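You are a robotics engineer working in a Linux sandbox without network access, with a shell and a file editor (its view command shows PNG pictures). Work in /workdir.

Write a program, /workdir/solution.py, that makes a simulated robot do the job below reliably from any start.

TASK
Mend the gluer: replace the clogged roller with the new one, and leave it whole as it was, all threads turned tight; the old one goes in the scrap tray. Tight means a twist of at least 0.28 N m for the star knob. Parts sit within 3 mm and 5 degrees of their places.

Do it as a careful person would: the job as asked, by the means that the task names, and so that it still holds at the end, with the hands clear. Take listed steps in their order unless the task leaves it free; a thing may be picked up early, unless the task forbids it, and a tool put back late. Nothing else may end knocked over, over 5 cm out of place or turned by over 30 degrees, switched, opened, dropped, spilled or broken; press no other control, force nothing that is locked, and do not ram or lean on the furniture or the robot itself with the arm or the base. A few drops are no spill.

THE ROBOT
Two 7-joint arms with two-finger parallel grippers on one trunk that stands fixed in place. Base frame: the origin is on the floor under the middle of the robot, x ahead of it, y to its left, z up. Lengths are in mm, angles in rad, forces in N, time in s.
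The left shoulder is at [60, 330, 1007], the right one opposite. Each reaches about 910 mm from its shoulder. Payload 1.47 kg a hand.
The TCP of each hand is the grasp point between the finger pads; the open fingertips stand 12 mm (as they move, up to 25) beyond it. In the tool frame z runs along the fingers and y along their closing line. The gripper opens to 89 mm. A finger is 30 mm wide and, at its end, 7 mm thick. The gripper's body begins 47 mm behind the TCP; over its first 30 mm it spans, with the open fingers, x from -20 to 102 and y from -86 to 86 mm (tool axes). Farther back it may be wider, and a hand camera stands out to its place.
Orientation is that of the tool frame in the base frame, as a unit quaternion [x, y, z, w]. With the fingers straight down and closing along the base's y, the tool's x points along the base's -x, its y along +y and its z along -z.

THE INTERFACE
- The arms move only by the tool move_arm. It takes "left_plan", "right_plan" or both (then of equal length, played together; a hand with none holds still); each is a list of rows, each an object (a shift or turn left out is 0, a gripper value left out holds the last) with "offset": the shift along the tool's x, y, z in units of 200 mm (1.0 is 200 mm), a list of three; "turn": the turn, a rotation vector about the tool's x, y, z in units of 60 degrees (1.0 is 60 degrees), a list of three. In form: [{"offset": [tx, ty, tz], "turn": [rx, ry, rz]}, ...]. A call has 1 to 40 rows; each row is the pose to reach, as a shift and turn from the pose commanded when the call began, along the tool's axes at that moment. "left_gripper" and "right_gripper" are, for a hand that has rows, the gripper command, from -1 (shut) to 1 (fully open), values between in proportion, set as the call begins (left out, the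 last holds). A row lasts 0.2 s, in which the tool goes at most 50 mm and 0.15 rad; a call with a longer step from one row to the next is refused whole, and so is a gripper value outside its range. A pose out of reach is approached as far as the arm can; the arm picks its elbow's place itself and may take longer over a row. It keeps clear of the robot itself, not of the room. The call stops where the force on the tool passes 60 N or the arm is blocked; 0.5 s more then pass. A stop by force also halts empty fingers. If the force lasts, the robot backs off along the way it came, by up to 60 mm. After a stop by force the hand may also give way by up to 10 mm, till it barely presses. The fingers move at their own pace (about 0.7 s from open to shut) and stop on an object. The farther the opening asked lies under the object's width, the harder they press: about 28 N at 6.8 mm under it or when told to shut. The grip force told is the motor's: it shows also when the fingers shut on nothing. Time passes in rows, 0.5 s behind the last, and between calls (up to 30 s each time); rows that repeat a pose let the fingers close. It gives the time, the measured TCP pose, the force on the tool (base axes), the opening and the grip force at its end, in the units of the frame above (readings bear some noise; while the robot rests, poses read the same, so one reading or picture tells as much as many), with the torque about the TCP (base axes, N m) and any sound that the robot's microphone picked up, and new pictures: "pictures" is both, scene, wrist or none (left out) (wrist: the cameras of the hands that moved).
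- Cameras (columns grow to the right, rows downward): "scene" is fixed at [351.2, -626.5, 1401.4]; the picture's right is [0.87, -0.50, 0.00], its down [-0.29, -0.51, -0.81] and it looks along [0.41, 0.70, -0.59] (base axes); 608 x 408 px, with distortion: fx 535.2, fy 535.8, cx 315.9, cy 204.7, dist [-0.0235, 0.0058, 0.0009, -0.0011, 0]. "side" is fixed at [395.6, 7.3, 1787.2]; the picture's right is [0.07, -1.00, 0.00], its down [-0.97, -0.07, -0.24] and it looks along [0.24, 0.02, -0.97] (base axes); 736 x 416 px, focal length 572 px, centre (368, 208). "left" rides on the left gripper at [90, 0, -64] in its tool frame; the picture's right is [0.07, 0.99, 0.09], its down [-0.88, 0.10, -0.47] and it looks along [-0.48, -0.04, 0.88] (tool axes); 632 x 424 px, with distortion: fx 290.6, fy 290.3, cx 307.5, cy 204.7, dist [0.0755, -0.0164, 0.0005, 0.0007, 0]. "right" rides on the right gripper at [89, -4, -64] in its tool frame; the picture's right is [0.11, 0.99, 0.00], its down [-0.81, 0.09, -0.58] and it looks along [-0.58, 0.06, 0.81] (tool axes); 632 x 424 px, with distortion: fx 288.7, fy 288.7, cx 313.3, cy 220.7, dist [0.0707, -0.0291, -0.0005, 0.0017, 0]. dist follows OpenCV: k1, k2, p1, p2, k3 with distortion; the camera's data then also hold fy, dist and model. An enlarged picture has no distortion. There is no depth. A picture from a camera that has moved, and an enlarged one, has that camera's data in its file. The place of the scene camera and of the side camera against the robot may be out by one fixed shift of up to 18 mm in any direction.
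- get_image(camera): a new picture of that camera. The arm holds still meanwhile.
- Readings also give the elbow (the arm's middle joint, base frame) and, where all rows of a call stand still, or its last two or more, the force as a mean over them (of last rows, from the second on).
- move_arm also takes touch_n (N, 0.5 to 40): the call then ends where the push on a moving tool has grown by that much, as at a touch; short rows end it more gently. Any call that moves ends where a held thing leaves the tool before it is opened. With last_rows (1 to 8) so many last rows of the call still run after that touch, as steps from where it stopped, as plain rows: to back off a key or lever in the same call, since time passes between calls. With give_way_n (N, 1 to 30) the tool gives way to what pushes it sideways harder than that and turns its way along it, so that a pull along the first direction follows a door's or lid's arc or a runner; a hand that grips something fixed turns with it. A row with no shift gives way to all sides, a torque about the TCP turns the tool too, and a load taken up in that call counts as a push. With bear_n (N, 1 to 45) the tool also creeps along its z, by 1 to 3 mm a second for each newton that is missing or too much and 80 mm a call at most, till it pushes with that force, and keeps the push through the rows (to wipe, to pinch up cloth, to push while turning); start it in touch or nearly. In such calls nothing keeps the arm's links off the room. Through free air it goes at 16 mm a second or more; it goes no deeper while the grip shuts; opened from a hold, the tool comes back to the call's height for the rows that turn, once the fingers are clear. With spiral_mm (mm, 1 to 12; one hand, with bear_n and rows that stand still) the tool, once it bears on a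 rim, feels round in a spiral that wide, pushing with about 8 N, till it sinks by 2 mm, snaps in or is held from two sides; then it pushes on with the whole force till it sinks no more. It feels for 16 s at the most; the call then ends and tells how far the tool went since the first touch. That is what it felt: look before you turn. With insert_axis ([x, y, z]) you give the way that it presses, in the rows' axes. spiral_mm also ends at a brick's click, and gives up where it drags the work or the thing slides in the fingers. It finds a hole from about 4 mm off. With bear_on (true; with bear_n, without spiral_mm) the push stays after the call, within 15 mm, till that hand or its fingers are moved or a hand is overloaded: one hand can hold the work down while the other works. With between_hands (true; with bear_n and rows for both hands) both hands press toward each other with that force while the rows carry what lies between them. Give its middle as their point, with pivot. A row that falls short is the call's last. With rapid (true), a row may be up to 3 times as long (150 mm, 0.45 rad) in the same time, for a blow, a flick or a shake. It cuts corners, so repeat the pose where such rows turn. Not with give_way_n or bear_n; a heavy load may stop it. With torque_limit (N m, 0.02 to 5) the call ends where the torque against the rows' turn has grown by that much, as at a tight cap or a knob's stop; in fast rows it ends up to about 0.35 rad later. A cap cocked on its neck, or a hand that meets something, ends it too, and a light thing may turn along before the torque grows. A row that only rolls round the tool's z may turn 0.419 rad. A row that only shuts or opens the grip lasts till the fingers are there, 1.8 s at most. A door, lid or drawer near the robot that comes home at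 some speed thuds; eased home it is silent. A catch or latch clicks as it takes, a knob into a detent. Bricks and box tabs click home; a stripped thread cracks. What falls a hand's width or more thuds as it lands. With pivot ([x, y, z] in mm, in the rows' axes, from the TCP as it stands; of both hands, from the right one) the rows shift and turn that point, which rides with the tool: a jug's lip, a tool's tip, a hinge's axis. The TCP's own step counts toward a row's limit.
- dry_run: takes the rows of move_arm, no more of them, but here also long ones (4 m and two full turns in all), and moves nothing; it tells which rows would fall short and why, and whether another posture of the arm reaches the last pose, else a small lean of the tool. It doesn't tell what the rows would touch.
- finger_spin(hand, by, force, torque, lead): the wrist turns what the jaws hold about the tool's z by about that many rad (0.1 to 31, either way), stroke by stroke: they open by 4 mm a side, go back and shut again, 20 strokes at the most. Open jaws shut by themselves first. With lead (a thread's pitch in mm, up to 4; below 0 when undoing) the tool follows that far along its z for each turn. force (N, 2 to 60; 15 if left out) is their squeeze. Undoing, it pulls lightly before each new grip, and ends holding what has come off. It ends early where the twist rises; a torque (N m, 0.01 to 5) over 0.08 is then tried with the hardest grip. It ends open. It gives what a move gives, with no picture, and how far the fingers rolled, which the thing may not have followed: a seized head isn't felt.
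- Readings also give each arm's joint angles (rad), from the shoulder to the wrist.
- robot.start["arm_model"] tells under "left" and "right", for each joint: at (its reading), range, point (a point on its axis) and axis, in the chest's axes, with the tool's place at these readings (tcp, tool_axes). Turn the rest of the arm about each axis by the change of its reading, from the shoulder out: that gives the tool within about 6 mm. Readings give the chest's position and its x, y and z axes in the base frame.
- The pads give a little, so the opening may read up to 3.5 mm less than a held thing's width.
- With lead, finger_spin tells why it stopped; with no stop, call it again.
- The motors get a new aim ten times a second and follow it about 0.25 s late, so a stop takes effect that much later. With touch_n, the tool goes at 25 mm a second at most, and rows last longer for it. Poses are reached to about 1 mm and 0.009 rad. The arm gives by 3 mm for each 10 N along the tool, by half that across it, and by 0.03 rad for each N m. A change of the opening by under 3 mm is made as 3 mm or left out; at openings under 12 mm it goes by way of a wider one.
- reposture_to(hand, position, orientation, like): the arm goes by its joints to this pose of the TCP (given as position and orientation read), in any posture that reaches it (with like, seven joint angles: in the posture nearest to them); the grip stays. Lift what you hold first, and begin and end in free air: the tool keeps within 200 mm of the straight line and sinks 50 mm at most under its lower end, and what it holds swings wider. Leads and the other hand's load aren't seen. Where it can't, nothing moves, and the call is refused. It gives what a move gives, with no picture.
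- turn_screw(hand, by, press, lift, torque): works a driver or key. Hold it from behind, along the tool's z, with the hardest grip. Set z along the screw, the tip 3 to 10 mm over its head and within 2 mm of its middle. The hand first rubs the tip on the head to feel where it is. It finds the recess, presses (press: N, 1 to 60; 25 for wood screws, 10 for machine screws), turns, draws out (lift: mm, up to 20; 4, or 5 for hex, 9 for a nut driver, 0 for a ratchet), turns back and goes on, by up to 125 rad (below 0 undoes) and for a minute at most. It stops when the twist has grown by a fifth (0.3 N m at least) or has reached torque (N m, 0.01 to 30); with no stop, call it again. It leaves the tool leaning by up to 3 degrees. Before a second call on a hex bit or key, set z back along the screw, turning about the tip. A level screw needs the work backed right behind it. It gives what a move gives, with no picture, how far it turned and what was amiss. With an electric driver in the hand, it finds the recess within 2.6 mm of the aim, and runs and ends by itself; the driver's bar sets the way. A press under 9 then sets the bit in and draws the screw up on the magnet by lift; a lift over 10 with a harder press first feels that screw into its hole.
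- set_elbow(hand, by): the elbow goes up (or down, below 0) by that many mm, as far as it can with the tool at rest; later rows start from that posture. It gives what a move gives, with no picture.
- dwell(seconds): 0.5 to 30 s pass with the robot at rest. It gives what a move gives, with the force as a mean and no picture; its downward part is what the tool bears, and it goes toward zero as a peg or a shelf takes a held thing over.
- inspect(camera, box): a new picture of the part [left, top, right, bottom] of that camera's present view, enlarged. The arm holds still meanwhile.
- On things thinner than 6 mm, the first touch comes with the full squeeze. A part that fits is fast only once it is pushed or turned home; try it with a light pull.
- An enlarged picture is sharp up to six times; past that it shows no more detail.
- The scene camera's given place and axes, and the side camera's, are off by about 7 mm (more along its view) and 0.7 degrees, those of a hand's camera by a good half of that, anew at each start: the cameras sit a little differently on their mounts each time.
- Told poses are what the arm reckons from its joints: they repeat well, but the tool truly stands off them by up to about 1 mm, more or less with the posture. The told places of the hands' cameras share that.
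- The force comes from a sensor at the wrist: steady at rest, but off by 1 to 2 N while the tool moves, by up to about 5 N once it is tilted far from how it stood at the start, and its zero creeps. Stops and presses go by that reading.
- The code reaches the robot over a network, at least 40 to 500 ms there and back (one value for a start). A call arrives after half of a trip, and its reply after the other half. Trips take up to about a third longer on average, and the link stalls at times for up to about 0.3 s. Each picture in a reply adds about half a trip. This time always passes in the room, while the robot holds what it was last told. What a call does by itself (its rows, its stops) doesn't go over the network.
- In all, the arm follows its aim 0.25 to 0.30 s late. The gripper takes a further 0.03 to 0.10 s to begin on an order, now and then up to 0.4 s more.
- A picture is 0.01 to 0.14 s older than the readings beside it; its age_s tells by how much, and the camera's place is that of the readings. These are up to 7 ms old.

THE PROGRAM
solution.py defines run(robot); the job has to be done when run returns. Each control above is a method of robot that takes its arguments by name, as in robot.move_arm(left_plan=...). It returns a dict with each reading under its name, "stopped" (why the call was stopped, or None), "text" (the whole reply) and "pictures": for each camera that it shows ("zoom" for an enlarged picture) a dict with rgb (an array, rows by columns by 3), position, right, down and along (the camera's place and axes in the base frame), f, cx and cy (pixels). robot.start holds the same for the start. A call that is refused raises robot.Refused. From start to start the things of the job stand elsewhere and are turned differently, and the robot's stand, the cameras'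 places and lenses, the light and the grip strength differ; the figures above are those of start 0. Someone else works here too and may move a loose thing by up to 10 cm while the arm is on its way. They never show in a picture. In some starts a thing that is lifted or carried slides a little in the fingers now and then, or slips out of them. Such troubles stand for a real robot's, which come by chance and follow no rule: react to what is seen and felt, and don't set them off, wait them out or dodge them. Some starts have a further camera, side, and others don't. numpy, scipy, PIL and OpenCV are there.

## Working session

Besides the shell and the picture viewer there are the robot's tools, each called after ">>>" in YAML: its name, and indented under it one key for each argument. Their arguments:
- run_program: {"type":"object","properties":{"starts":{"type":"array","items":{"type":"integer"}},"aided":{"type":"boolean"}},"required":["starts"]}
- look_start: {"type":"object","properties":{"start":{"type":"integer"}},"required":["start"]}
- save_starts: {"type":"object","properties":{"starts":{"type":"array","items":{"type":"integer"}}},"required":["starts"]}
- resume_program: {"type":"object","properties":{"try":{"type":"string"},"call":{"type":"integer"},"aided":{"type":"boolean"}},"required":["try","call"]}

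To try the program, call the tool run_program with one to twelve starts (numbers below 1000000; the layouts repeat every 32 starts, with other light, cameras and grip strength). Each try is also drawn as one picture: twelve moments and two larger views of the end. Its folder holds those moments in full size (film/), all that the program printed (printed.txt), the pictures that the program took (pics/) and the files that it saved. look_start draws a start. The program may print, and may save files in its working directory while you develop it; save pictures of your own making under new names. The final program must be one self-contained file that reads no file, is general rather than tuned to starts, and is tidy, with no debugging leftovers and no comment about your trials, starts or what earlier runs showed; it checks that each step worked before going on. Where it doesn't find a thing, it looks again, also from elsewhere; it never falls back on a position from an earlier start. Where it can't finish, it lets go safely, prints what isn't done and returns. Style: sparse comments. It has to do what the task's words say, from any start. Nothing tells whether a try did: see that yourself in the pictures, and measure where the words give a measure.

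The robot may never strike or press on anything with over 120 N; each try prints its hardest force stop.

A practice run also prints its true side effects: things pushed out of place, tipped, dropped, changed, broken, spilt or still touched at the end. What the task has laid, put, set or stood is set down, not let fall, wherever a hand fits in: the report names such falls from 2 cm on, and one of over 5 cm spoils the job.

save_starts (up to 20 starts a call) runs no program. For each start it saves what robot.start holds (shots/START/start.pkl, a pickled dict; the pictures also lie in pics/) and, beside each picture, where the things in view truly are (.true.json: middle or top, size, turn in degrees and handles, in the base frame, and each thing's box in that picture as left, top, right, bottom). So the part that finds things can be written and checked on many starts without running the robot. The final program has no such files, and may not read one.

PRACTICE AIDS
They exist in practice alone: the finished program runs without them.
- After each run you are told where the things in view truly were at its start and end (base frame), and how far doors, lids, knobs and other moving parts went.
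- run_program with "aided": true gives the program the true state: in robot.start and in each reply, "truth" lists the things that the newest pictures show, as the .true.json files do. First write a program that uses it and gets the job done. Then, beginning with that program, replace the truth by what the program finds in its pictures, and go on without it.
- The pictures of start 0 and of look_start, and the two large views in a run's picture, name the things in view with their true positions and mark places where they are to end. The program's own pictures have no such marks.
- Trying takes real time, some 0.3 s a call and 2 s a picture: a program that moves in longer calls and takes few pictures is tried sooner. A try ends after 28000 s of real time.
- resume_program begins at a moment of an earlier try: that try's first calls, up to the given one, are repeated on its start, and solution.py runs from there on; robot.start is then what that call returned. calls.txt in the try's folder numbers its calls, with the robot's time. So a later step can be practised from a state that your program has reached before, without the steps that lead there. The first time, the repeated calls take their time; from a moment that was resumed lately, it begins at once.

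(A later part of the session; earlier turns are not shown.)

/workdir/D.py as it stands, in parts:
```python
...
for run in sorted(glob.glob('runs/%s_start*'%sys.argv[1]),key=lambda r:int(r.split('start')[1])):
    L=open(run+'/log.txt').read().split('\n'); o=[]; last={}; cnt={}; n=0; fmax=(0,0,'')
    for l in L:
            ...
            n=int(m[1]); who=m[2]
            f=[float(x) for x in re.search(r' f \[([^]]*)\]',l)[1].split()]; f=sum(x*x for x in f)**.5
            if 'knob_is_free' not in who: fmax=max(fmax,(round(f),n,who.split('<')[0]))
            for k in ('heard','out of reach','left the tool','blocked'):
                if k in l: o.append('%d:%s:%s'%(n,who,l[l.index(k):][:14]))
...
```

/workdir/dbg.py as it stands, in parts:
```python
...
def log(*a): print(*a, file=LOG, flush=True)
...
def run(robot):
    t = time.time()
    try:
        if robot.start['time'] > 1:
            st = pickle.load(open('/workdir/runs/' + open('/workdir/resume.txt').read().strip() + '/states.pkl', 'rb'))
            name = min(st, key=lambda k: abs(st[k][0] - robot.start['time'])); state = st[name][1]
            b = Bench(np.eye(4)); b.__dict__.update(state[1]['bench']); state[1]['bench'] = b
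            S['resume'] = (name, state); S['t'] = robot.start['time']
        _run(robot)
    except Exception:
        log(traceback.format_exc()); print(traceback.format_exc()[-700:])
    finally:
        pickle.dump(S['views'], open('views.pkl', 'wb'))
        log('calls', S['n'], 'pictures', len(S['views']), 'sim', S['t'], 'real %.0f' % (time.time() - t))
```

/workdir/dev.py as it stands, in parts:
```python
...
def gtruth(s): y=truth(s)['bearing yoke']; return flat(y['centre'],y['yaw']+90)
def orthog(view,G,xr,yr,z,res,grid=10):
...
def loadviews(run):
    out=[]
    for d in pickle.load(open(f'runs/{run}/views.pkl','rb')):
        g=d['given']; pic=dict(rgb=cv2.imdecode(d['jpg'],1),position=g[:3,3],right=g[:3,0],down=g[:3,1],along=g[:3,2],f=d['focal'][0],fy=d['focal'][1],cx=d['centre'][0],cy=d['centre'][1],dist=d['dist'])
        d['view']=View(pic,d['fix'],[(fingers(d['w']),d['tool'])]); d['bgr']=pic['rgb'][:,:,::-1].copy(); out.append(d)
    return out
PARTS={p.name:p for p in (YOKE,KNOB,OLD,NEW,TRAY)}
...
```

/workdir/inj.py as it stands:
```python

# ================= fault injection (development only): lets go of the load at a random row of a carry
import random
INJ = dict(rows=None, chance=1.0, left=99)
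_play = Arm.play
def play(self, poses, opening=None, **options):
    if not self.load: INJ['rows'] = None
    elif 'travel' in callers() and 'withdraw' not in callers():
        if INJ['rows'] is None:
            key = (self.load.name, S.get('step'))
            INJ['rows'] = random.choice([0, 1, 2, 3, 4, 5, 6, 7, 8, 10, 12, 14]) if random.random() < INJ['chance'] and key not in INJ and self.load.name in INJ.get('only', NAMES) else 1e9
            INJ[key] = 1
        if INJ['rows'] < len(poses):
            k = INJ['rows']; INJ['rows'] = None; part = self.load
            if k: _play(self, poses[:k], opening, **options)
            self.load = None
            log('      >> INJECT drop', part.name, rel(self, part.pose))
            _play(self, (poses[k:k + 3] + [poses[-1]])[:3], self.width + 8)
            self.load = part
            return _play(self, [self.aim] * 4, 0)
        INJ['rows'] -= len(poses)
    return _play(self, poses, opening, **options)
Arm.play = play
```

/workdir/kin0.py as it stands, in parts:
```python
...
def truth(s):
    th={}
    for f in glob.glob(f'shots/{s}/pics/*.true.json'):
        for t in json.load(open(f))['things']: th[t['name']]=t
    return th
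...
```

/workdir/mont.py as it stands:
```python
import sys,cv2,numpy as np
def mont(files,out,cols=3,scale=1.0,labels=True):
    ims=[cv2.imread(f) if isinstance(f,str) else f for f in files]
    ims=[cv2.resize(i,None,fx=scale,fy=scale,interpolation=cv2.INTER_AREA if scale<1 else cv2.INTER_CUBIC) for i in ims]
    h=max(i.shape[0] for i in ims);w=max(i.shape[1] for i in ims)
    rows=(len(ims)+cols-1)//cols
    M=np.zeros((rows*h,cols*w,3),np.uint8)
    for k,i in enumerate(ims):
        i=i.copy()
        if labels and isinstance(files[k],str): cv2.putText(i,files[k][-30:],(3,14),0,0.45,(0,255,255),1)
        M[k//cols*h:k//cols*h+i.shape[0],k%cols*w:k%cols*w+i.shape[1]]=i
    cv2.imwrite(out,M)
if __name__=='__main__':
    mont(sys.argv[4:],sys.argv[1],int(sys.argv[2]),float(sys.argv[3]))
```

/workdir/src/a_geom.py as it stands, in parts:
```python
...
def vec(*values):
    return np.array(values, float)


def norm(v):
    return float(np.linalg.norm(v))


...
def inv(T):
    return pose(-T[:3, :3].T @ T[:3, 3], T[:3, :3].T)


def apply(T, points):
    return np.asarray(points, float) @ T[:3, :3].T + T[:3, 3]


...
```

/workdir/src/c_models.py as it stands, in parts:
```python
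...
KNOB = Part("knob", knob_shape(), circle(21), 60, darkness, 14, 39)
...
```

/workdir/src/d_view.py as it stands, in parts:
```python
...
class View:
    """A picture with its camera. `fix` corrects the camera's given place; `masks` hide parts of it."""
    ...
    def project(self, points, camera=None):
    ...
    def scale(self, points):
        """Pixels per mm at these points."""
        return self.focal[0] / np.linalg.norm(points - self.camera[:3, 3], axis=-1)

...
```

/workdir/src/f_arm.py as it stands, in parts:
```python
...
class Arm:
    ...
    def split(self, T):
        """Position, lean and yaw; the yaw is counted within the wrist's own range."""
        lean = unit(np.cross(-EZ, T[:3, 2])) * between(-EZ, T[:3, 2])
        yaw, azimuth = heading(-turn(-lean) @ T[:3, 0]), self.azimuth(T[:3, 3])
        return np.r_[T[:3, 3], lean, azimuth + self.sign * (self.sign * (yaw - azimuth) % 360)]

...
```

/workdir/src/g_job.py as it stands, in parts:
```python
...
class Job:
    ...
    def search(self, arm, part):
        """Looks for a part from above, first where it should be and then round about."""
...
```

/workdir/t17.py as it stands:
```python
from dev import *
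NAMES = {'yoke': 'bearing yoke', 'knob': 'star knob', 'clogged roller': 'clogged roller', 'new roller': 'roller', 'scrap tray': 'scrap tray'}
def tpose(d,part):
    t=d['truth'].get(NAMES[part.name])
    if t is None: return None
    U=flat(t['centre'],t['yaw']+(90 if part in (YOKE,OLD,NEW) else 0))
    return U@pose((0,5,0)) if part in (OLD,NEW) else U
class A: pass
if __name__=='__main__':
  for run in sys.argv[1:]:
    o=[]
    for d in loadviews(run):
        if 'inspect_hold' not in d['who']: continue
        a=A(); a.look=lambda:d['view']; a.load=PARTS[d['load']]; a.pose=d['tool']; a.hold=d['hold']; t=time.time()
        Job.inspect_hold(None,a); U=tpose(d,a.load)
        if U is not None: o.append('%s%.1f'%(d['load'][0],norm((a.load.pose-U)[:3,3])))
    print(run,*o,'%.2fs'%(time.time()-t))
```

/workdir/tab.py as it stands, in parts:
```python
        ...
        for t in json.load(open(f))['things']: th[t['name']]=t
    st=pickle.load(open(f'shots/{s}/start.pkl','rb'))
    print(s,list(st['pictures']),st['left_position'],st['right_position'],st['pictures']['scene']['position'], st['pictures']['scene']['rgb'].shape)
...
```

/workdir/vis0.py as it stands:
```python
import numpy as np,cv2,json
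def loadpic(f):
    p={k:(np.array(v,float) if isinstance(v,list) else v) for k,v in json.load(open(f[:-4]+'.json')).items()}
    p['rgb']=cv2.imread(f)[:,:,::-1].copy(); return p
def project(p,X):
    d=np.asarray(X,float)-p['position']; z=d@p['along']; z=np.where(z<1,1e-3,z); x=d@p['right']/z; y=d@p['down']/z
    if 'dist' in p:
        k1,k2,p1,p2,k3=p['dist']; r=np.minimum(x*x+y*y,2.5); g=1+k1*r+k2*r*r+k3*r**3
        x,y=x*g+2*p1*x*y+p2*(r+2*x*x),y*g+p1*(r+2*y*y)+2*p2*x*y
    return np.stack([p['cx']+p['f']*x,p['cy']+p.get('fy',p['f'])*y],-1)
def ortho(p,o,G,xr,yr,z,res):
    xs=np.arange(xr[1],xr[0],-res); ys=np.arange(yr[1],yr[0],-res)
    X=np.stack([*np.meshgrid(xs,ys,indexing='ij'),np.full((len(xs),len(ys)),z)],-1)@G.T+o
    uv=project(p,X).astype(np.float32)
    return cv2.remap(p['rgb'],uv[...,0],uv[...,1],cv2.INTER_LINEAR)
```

```bash
cd /workdir && cat > t21.py <<'E'
from t17 import *
import re
def samples(batch):
    out=[]
    for run in sorted(glob.glob('runs/%s_*'%batch),key=lambda r:int(r.split('start')[1])):
        V=loadviews(run[5:]); n=0; drop=None
        for l in open(run+'/log.txt'):
            m=re.match(r' *(\d+) ',l)
            if m: n=int(m[1])
            m=re.search(r'INJECT drop (.*) \[(.*)\]',l)
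            if m: drop=(n,[float(x) for x in m[2].split()])
            if 'left the tool' in l: drop=(n,[float(x) for x in re.search(r'\[([^]]*)\]',l)[1].split()]); print('natural',run,l[:70])
            m=re.search(r'LANDED (.*?) \[([^]]*)\] (\{.*\})',l)
            if m:
                vs=[d for d in V if drop[0]<d['n']<=n]
                out.append(dict(s=int(run.split('start')[1]),part=PARTS[m[1]],drop=vec(*drop[1]),at=vec(*map(float,m[2].split())),t=eval(m[3]),wide=[d for d in vs if 'wide' in d['who']],near=[d for d in vs if 'near' in d['who']]))
    return out
if __name__=='__main__':
    X=samples('023'); ims={}
    for x in sorted(X,key=lambda x:x['part'].name):
        print(x['s'],x['part'].name,x['drop'].round(),x['at'].round(),'d %.0f'%norm((x['at']-x['drop'])[:2]),'tilt',x['t']['tilt'],len(x['near']))
        ds=x['near'] or x['wide']; c=vec(*x['t']['centre']); d=min(ds,key=lambda d:norm(d['view'].project(c)-(316,170)))
        u=d['view'].project(c); r=int((45 if x['part'] is KNOB else 110)*d['view'].scale(c))
        im=cv2.resize(cv2.getRectSubPix(d['bgr'],(2*r,2*r),tuple(u)),(260,260),interpolation=cv2.INTER_CUBIC); cv2.putText(im,'%d'%x['s'],(3,16),0,.6,(0,255,255),2); ims.setdefault(0,[]).append(im)
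    mont(ims[0],'v/a.png',7,1)
E
python3 t21.py
```

```text
natural runs/023_start28 156  370.5 r rise<pick<yoke_off                   [42.1  0.6 64.1] r11
0 clogged roller [-14.  89.  62.] [-28. 152. -45.] d 64 tilt 46 0
1 clogged roller [-14.  27.  70.] [-6. 17.  3.] d 13 tilt 101 0
18 clogged roller [-10.  26.  71.] [ 52.  65. -29.] d 73 tilt 49 0
20 clogged roller [-22.   1.  51.] [-22.  -5. -17.] d 7 tilt 15 0
21 clogged roller [-16.  29.  73.] [ -5.  11. -12.] d 21 tilt 45 0
22 clogged roller [-22.   2.  53.] [-20.  -3. -16.] d 5 tilt 15 0
26 clogged roller [-18.  58.  65.] [-1292.   399.  -801.] d 1318 tilt 4 0
27 clogged roller [ 47. 126.  64.] [ 10. 134. -55.] d 38 tilt 16 0
28 clogged roller [-23. 229.  45.] [-25. 236. -49.] d 7 tilt 30 0
0 knob [50. 22. 69.] [  99. -154.  -68.] d 183 tilt 180 0
18 knob [ 34. -83.  60.] [ 220. -105.  -69.] d 188 tilt 180 0
19 knob [42. -0. 69.] [42. -1. 30.] d 1 tilt 0 0
21 knob [ 45. 116.  58.] [138.   2. -68.] d 147 tilt 180 0
23 knob [ 19. 116.  56.] [ 98. -87. -68.] d 217 tilt 180 0
24 knob [27. 23. 69.] [10.  5. 12.] d 25 tilt 68 0
26 knob [ 17. -76.  59.] [189. -49. -68.] d 174 tilt 180 0
27 knob [18. 51. 69.] [17. 50. 22.] d 1 tilt 0 0
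28 knob [  28. -144.   53.] [ 139. -271.  -68.] d 169 tilt 180 0
0 new roller [-12. -27.  68.] [-15.  16. -12.] d 43 tilt 132 0
18 new roller [ 117. -248.   40.] [  12. -214.  -62.] d 111 tilt 19 0
21 new roller [  28. -112.   69.] [ 117. -170.  -60.] d 106 tilt 18 0
27 new roller [-24. -83.  66.] [ 166. -167.  -61.] d 207 tilt 156 0
28 new roller [ -50. -175.   60.] [ 759. -258. -801.] d 813 tilt 33 0
0 yoke [-1. 80. 58.] [ 23.  94. -51.] d 28 tilt 18 0
1 yoke [ -4. 136.  53.] [-23. 173. -52.] d 42 tilt 21 0
18 yoke [ 1.  0. 64.] [ 68. 112. -68.] d 130 tilt 6 0
20 yoke [ 48. 339.  26.] [ 27. 338. -75.] d 21 tilt 0 0
21 yoke [ -0. 133.  51.] [ 25. 170. -39.] d 45 tilt 0 0
22 yoke [  38. -347.   32.] [  25. -387.  -67.] d 42 tilt 5 0
23 yoke [-0. -0. 65.] [-3. -0. 13.] d 3 tilt 14 0
26 yoke [  -1. -350.   21.] [  -1. -357.  -74.] d 7 tilt 0 0
27 yoke [-13. 235.  41.] [-71. 245. -74.] d 58 tilt 0 0
28 yoke [42.  1. 64.] [ 0. -1. -0.] d 42 tilt 0 0
```

View /workdir/v/a.png

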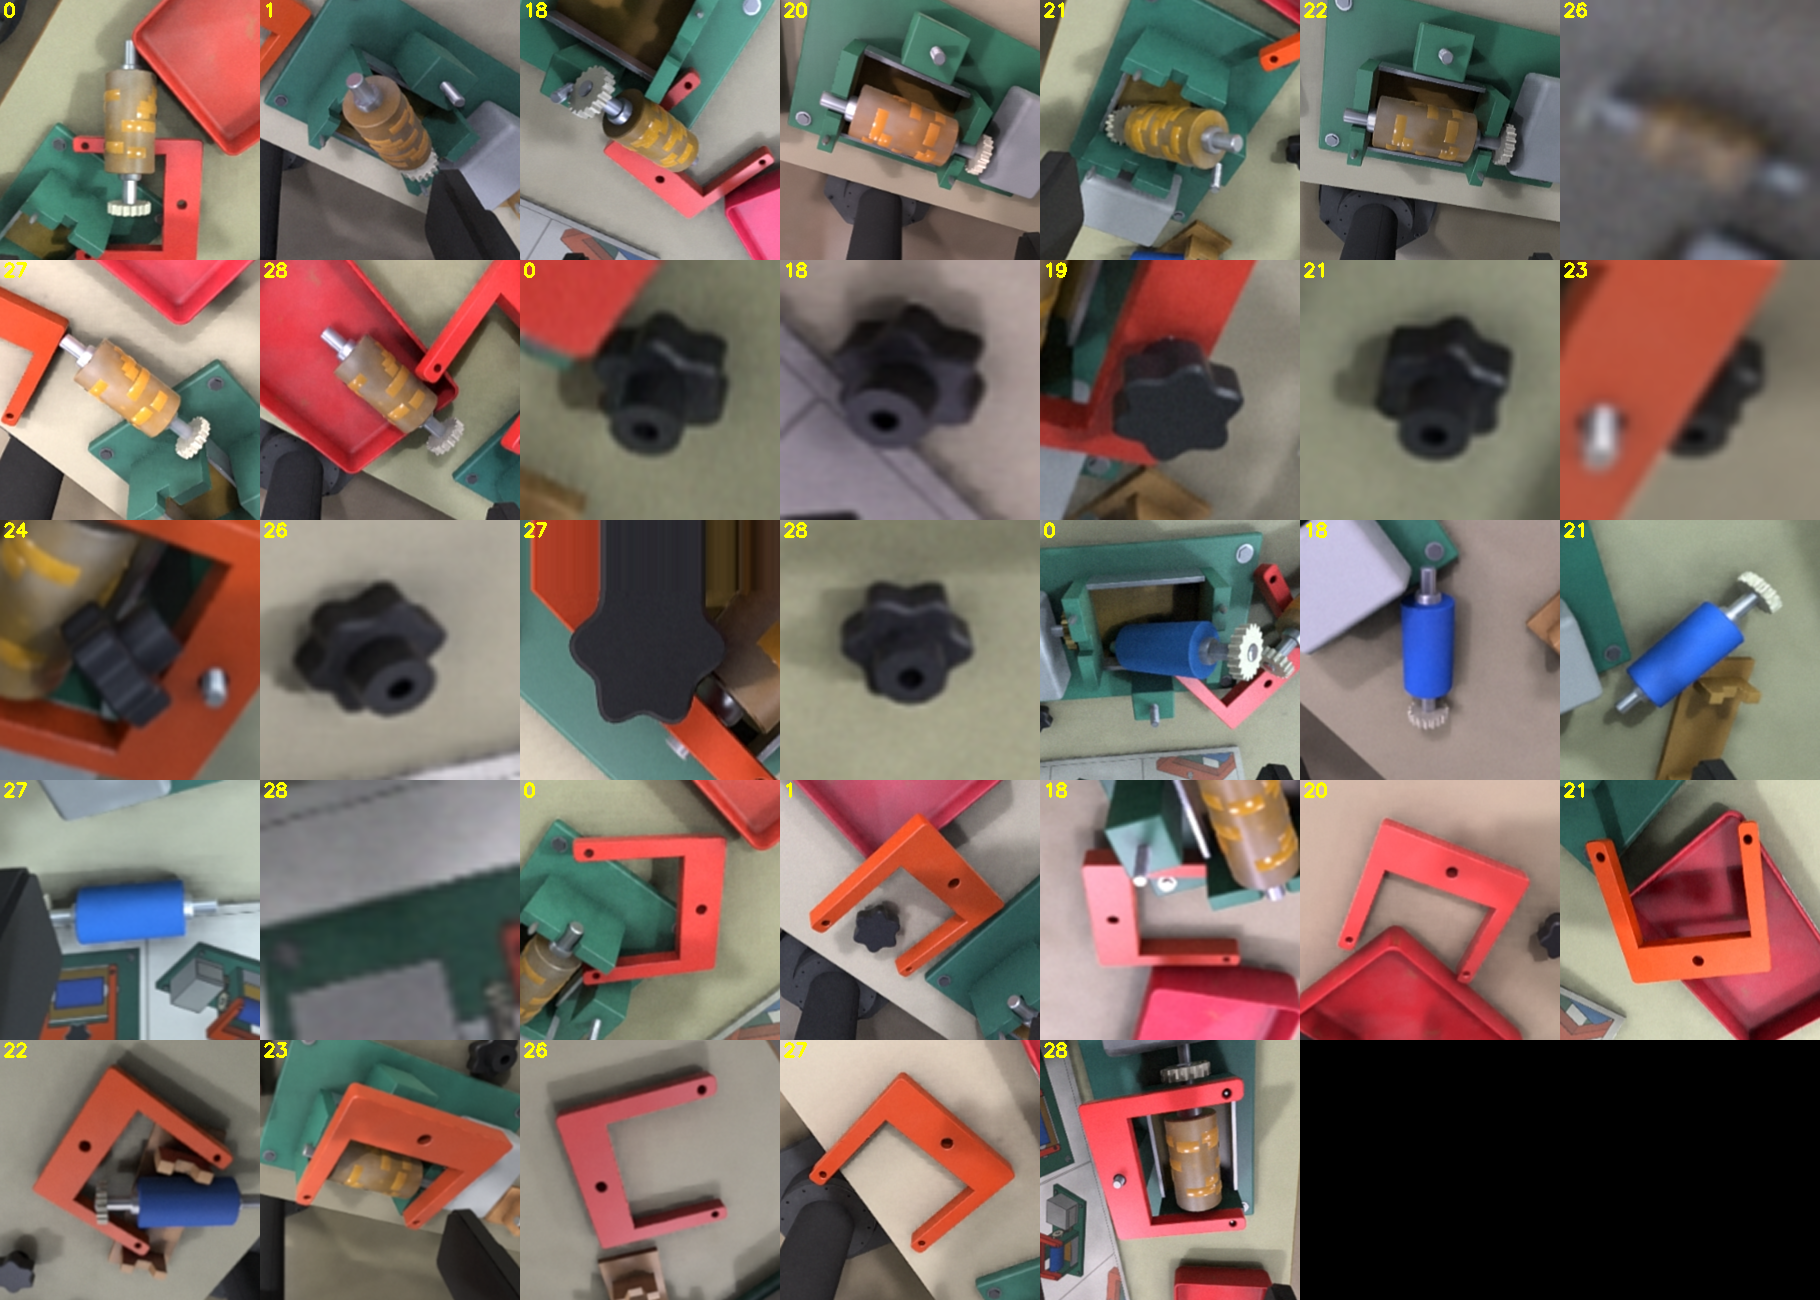

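```bash
cd /workdir && cp -r src src_022
python3 - <<'E'
from dev import *
import collections
D=collections.defaultdict(list)
for s in range(32):
    G=gtruth(s)
    for k,t in truth(s).items():
        if 'centre' in t: D[k].append(np.r_[apply(inv(G),t['centre']),t.get('size',[0,0,0])])
for k,v in D.items(): print(k,len(v),np.min(v,0).round(),np.max(v,0).round())
E
python3 t15.py 022_start5 022_start6 022_start7 022_start9 022_start11 022_start15 >/dev/null; cat t15.py | head -30
```

```text
roller 32 [ -64. -385.  -54.  142.   42.   42.] [ 138. -219.  -50.  142.   42.   42.]
bearing yoke 32 [ -0.  -0.   0. 124. 118.  16.] [  0.   0.   0. 124. 118.  16.]
star knob 32 [41. -1. 22. 44. 39. 28.] [42.  1. 24. 44. 39. 28.]
clogged roller 32 [-22.  -6. -16. 142.  42.  42.] [-20.  -4. -16. 142.  42.  42.]
scrap tray 18 [-44. 216. -65. 200. 130.  35.] [106. 312. -64. 200. 130.  35.]
roller cradle 12 [ -63. -366.  -64.  160.   60.   36.] [ 132. -247.  -64.  160.   60.   36.]
from dev import *
class R: pass
def mkarm(s,side,G,bench):
    r=R(); r.start=pickle.load(open(f'shots/{s%32}/start.pkl','rb')); a=Arm(r,side); a.gluer=G; a.bench=bench; return a
def benchpic(B,polys=()):
    im=np.dstack([np.clip(B.room*4,0,200)+55*B.bare]*3).astype(np.uint8); im=cv2.resize(im,None,fx=3,fy=3,interpolation=0)
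    for P in polys:
        for r,c in zip(*B.cells(P)): cv2.circle(im,(int(c*3+1),int(r*3+1)),1,(0,0,255),-1)
    return cv2.rotate(im[::-1],cv2.ROTATE_90_COUNTERCLOCKWISE)
if __name__=='__main__':
  ims=[]
  for run in sys.argv[1:]:
    V=[d for d in loadviews(run) if 'scan<prep' in d['who'] or 'calibrate' in d['who']]; side=V[-1]['side']; G=V[-1]['G']
    cal=[d['view'] for d in V if d['side']==side and 'calibrate' in d['who']]
    for v in cal: v.fix=V[-1]['fix']
    col=bench_chroma(cal,G); B=Bench(G)
    for d in V:
        if d['side']==side: B.survey(d['view'],col)
    arm=mkarm(int(run.split('start')[1]),side,G,B); t=time.time()
    g=inv(G)@best_grasp(arm,YOKE,G); Y=free_place(arm,B,YOKE,g); Y=G if Y is None else Y; B2=copy.copy(B); A=apply(Y,footprint(YOKE,g)); B2.occupy(A)
    gk=grip(KNOB,0,0); K=free_place(arm,B2,KNOB,gk); K=G if K is None else K; print(run,(inv(G)@Y)[:3,3],(inv(G)@K)[:3,3],time.time()-t)
    ims.append(benchpic(B,[A,apply(K,footprint(KNOB,gk))]))
  mont(ims,'v/a.png',2,0.6)
```

```bash
cd /workdir && python3 - <<'E'
from dev import *
ims=[]
for s in range(32):
    st=pickle.load(open(f'shots/{s}/start.pkl','rb')); v=View(st['pictures']['scene'])
    im=orthog(v,gtruth(s),(-160,400),(-700,650),-82,3.0,100); cv2.putText(im,str(s),(30,180),0,.6,(0,0,255),2); ims.append(im)
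mont(ims[:24],'v/a.png',4,1)
E
```

```text
(no output)
```

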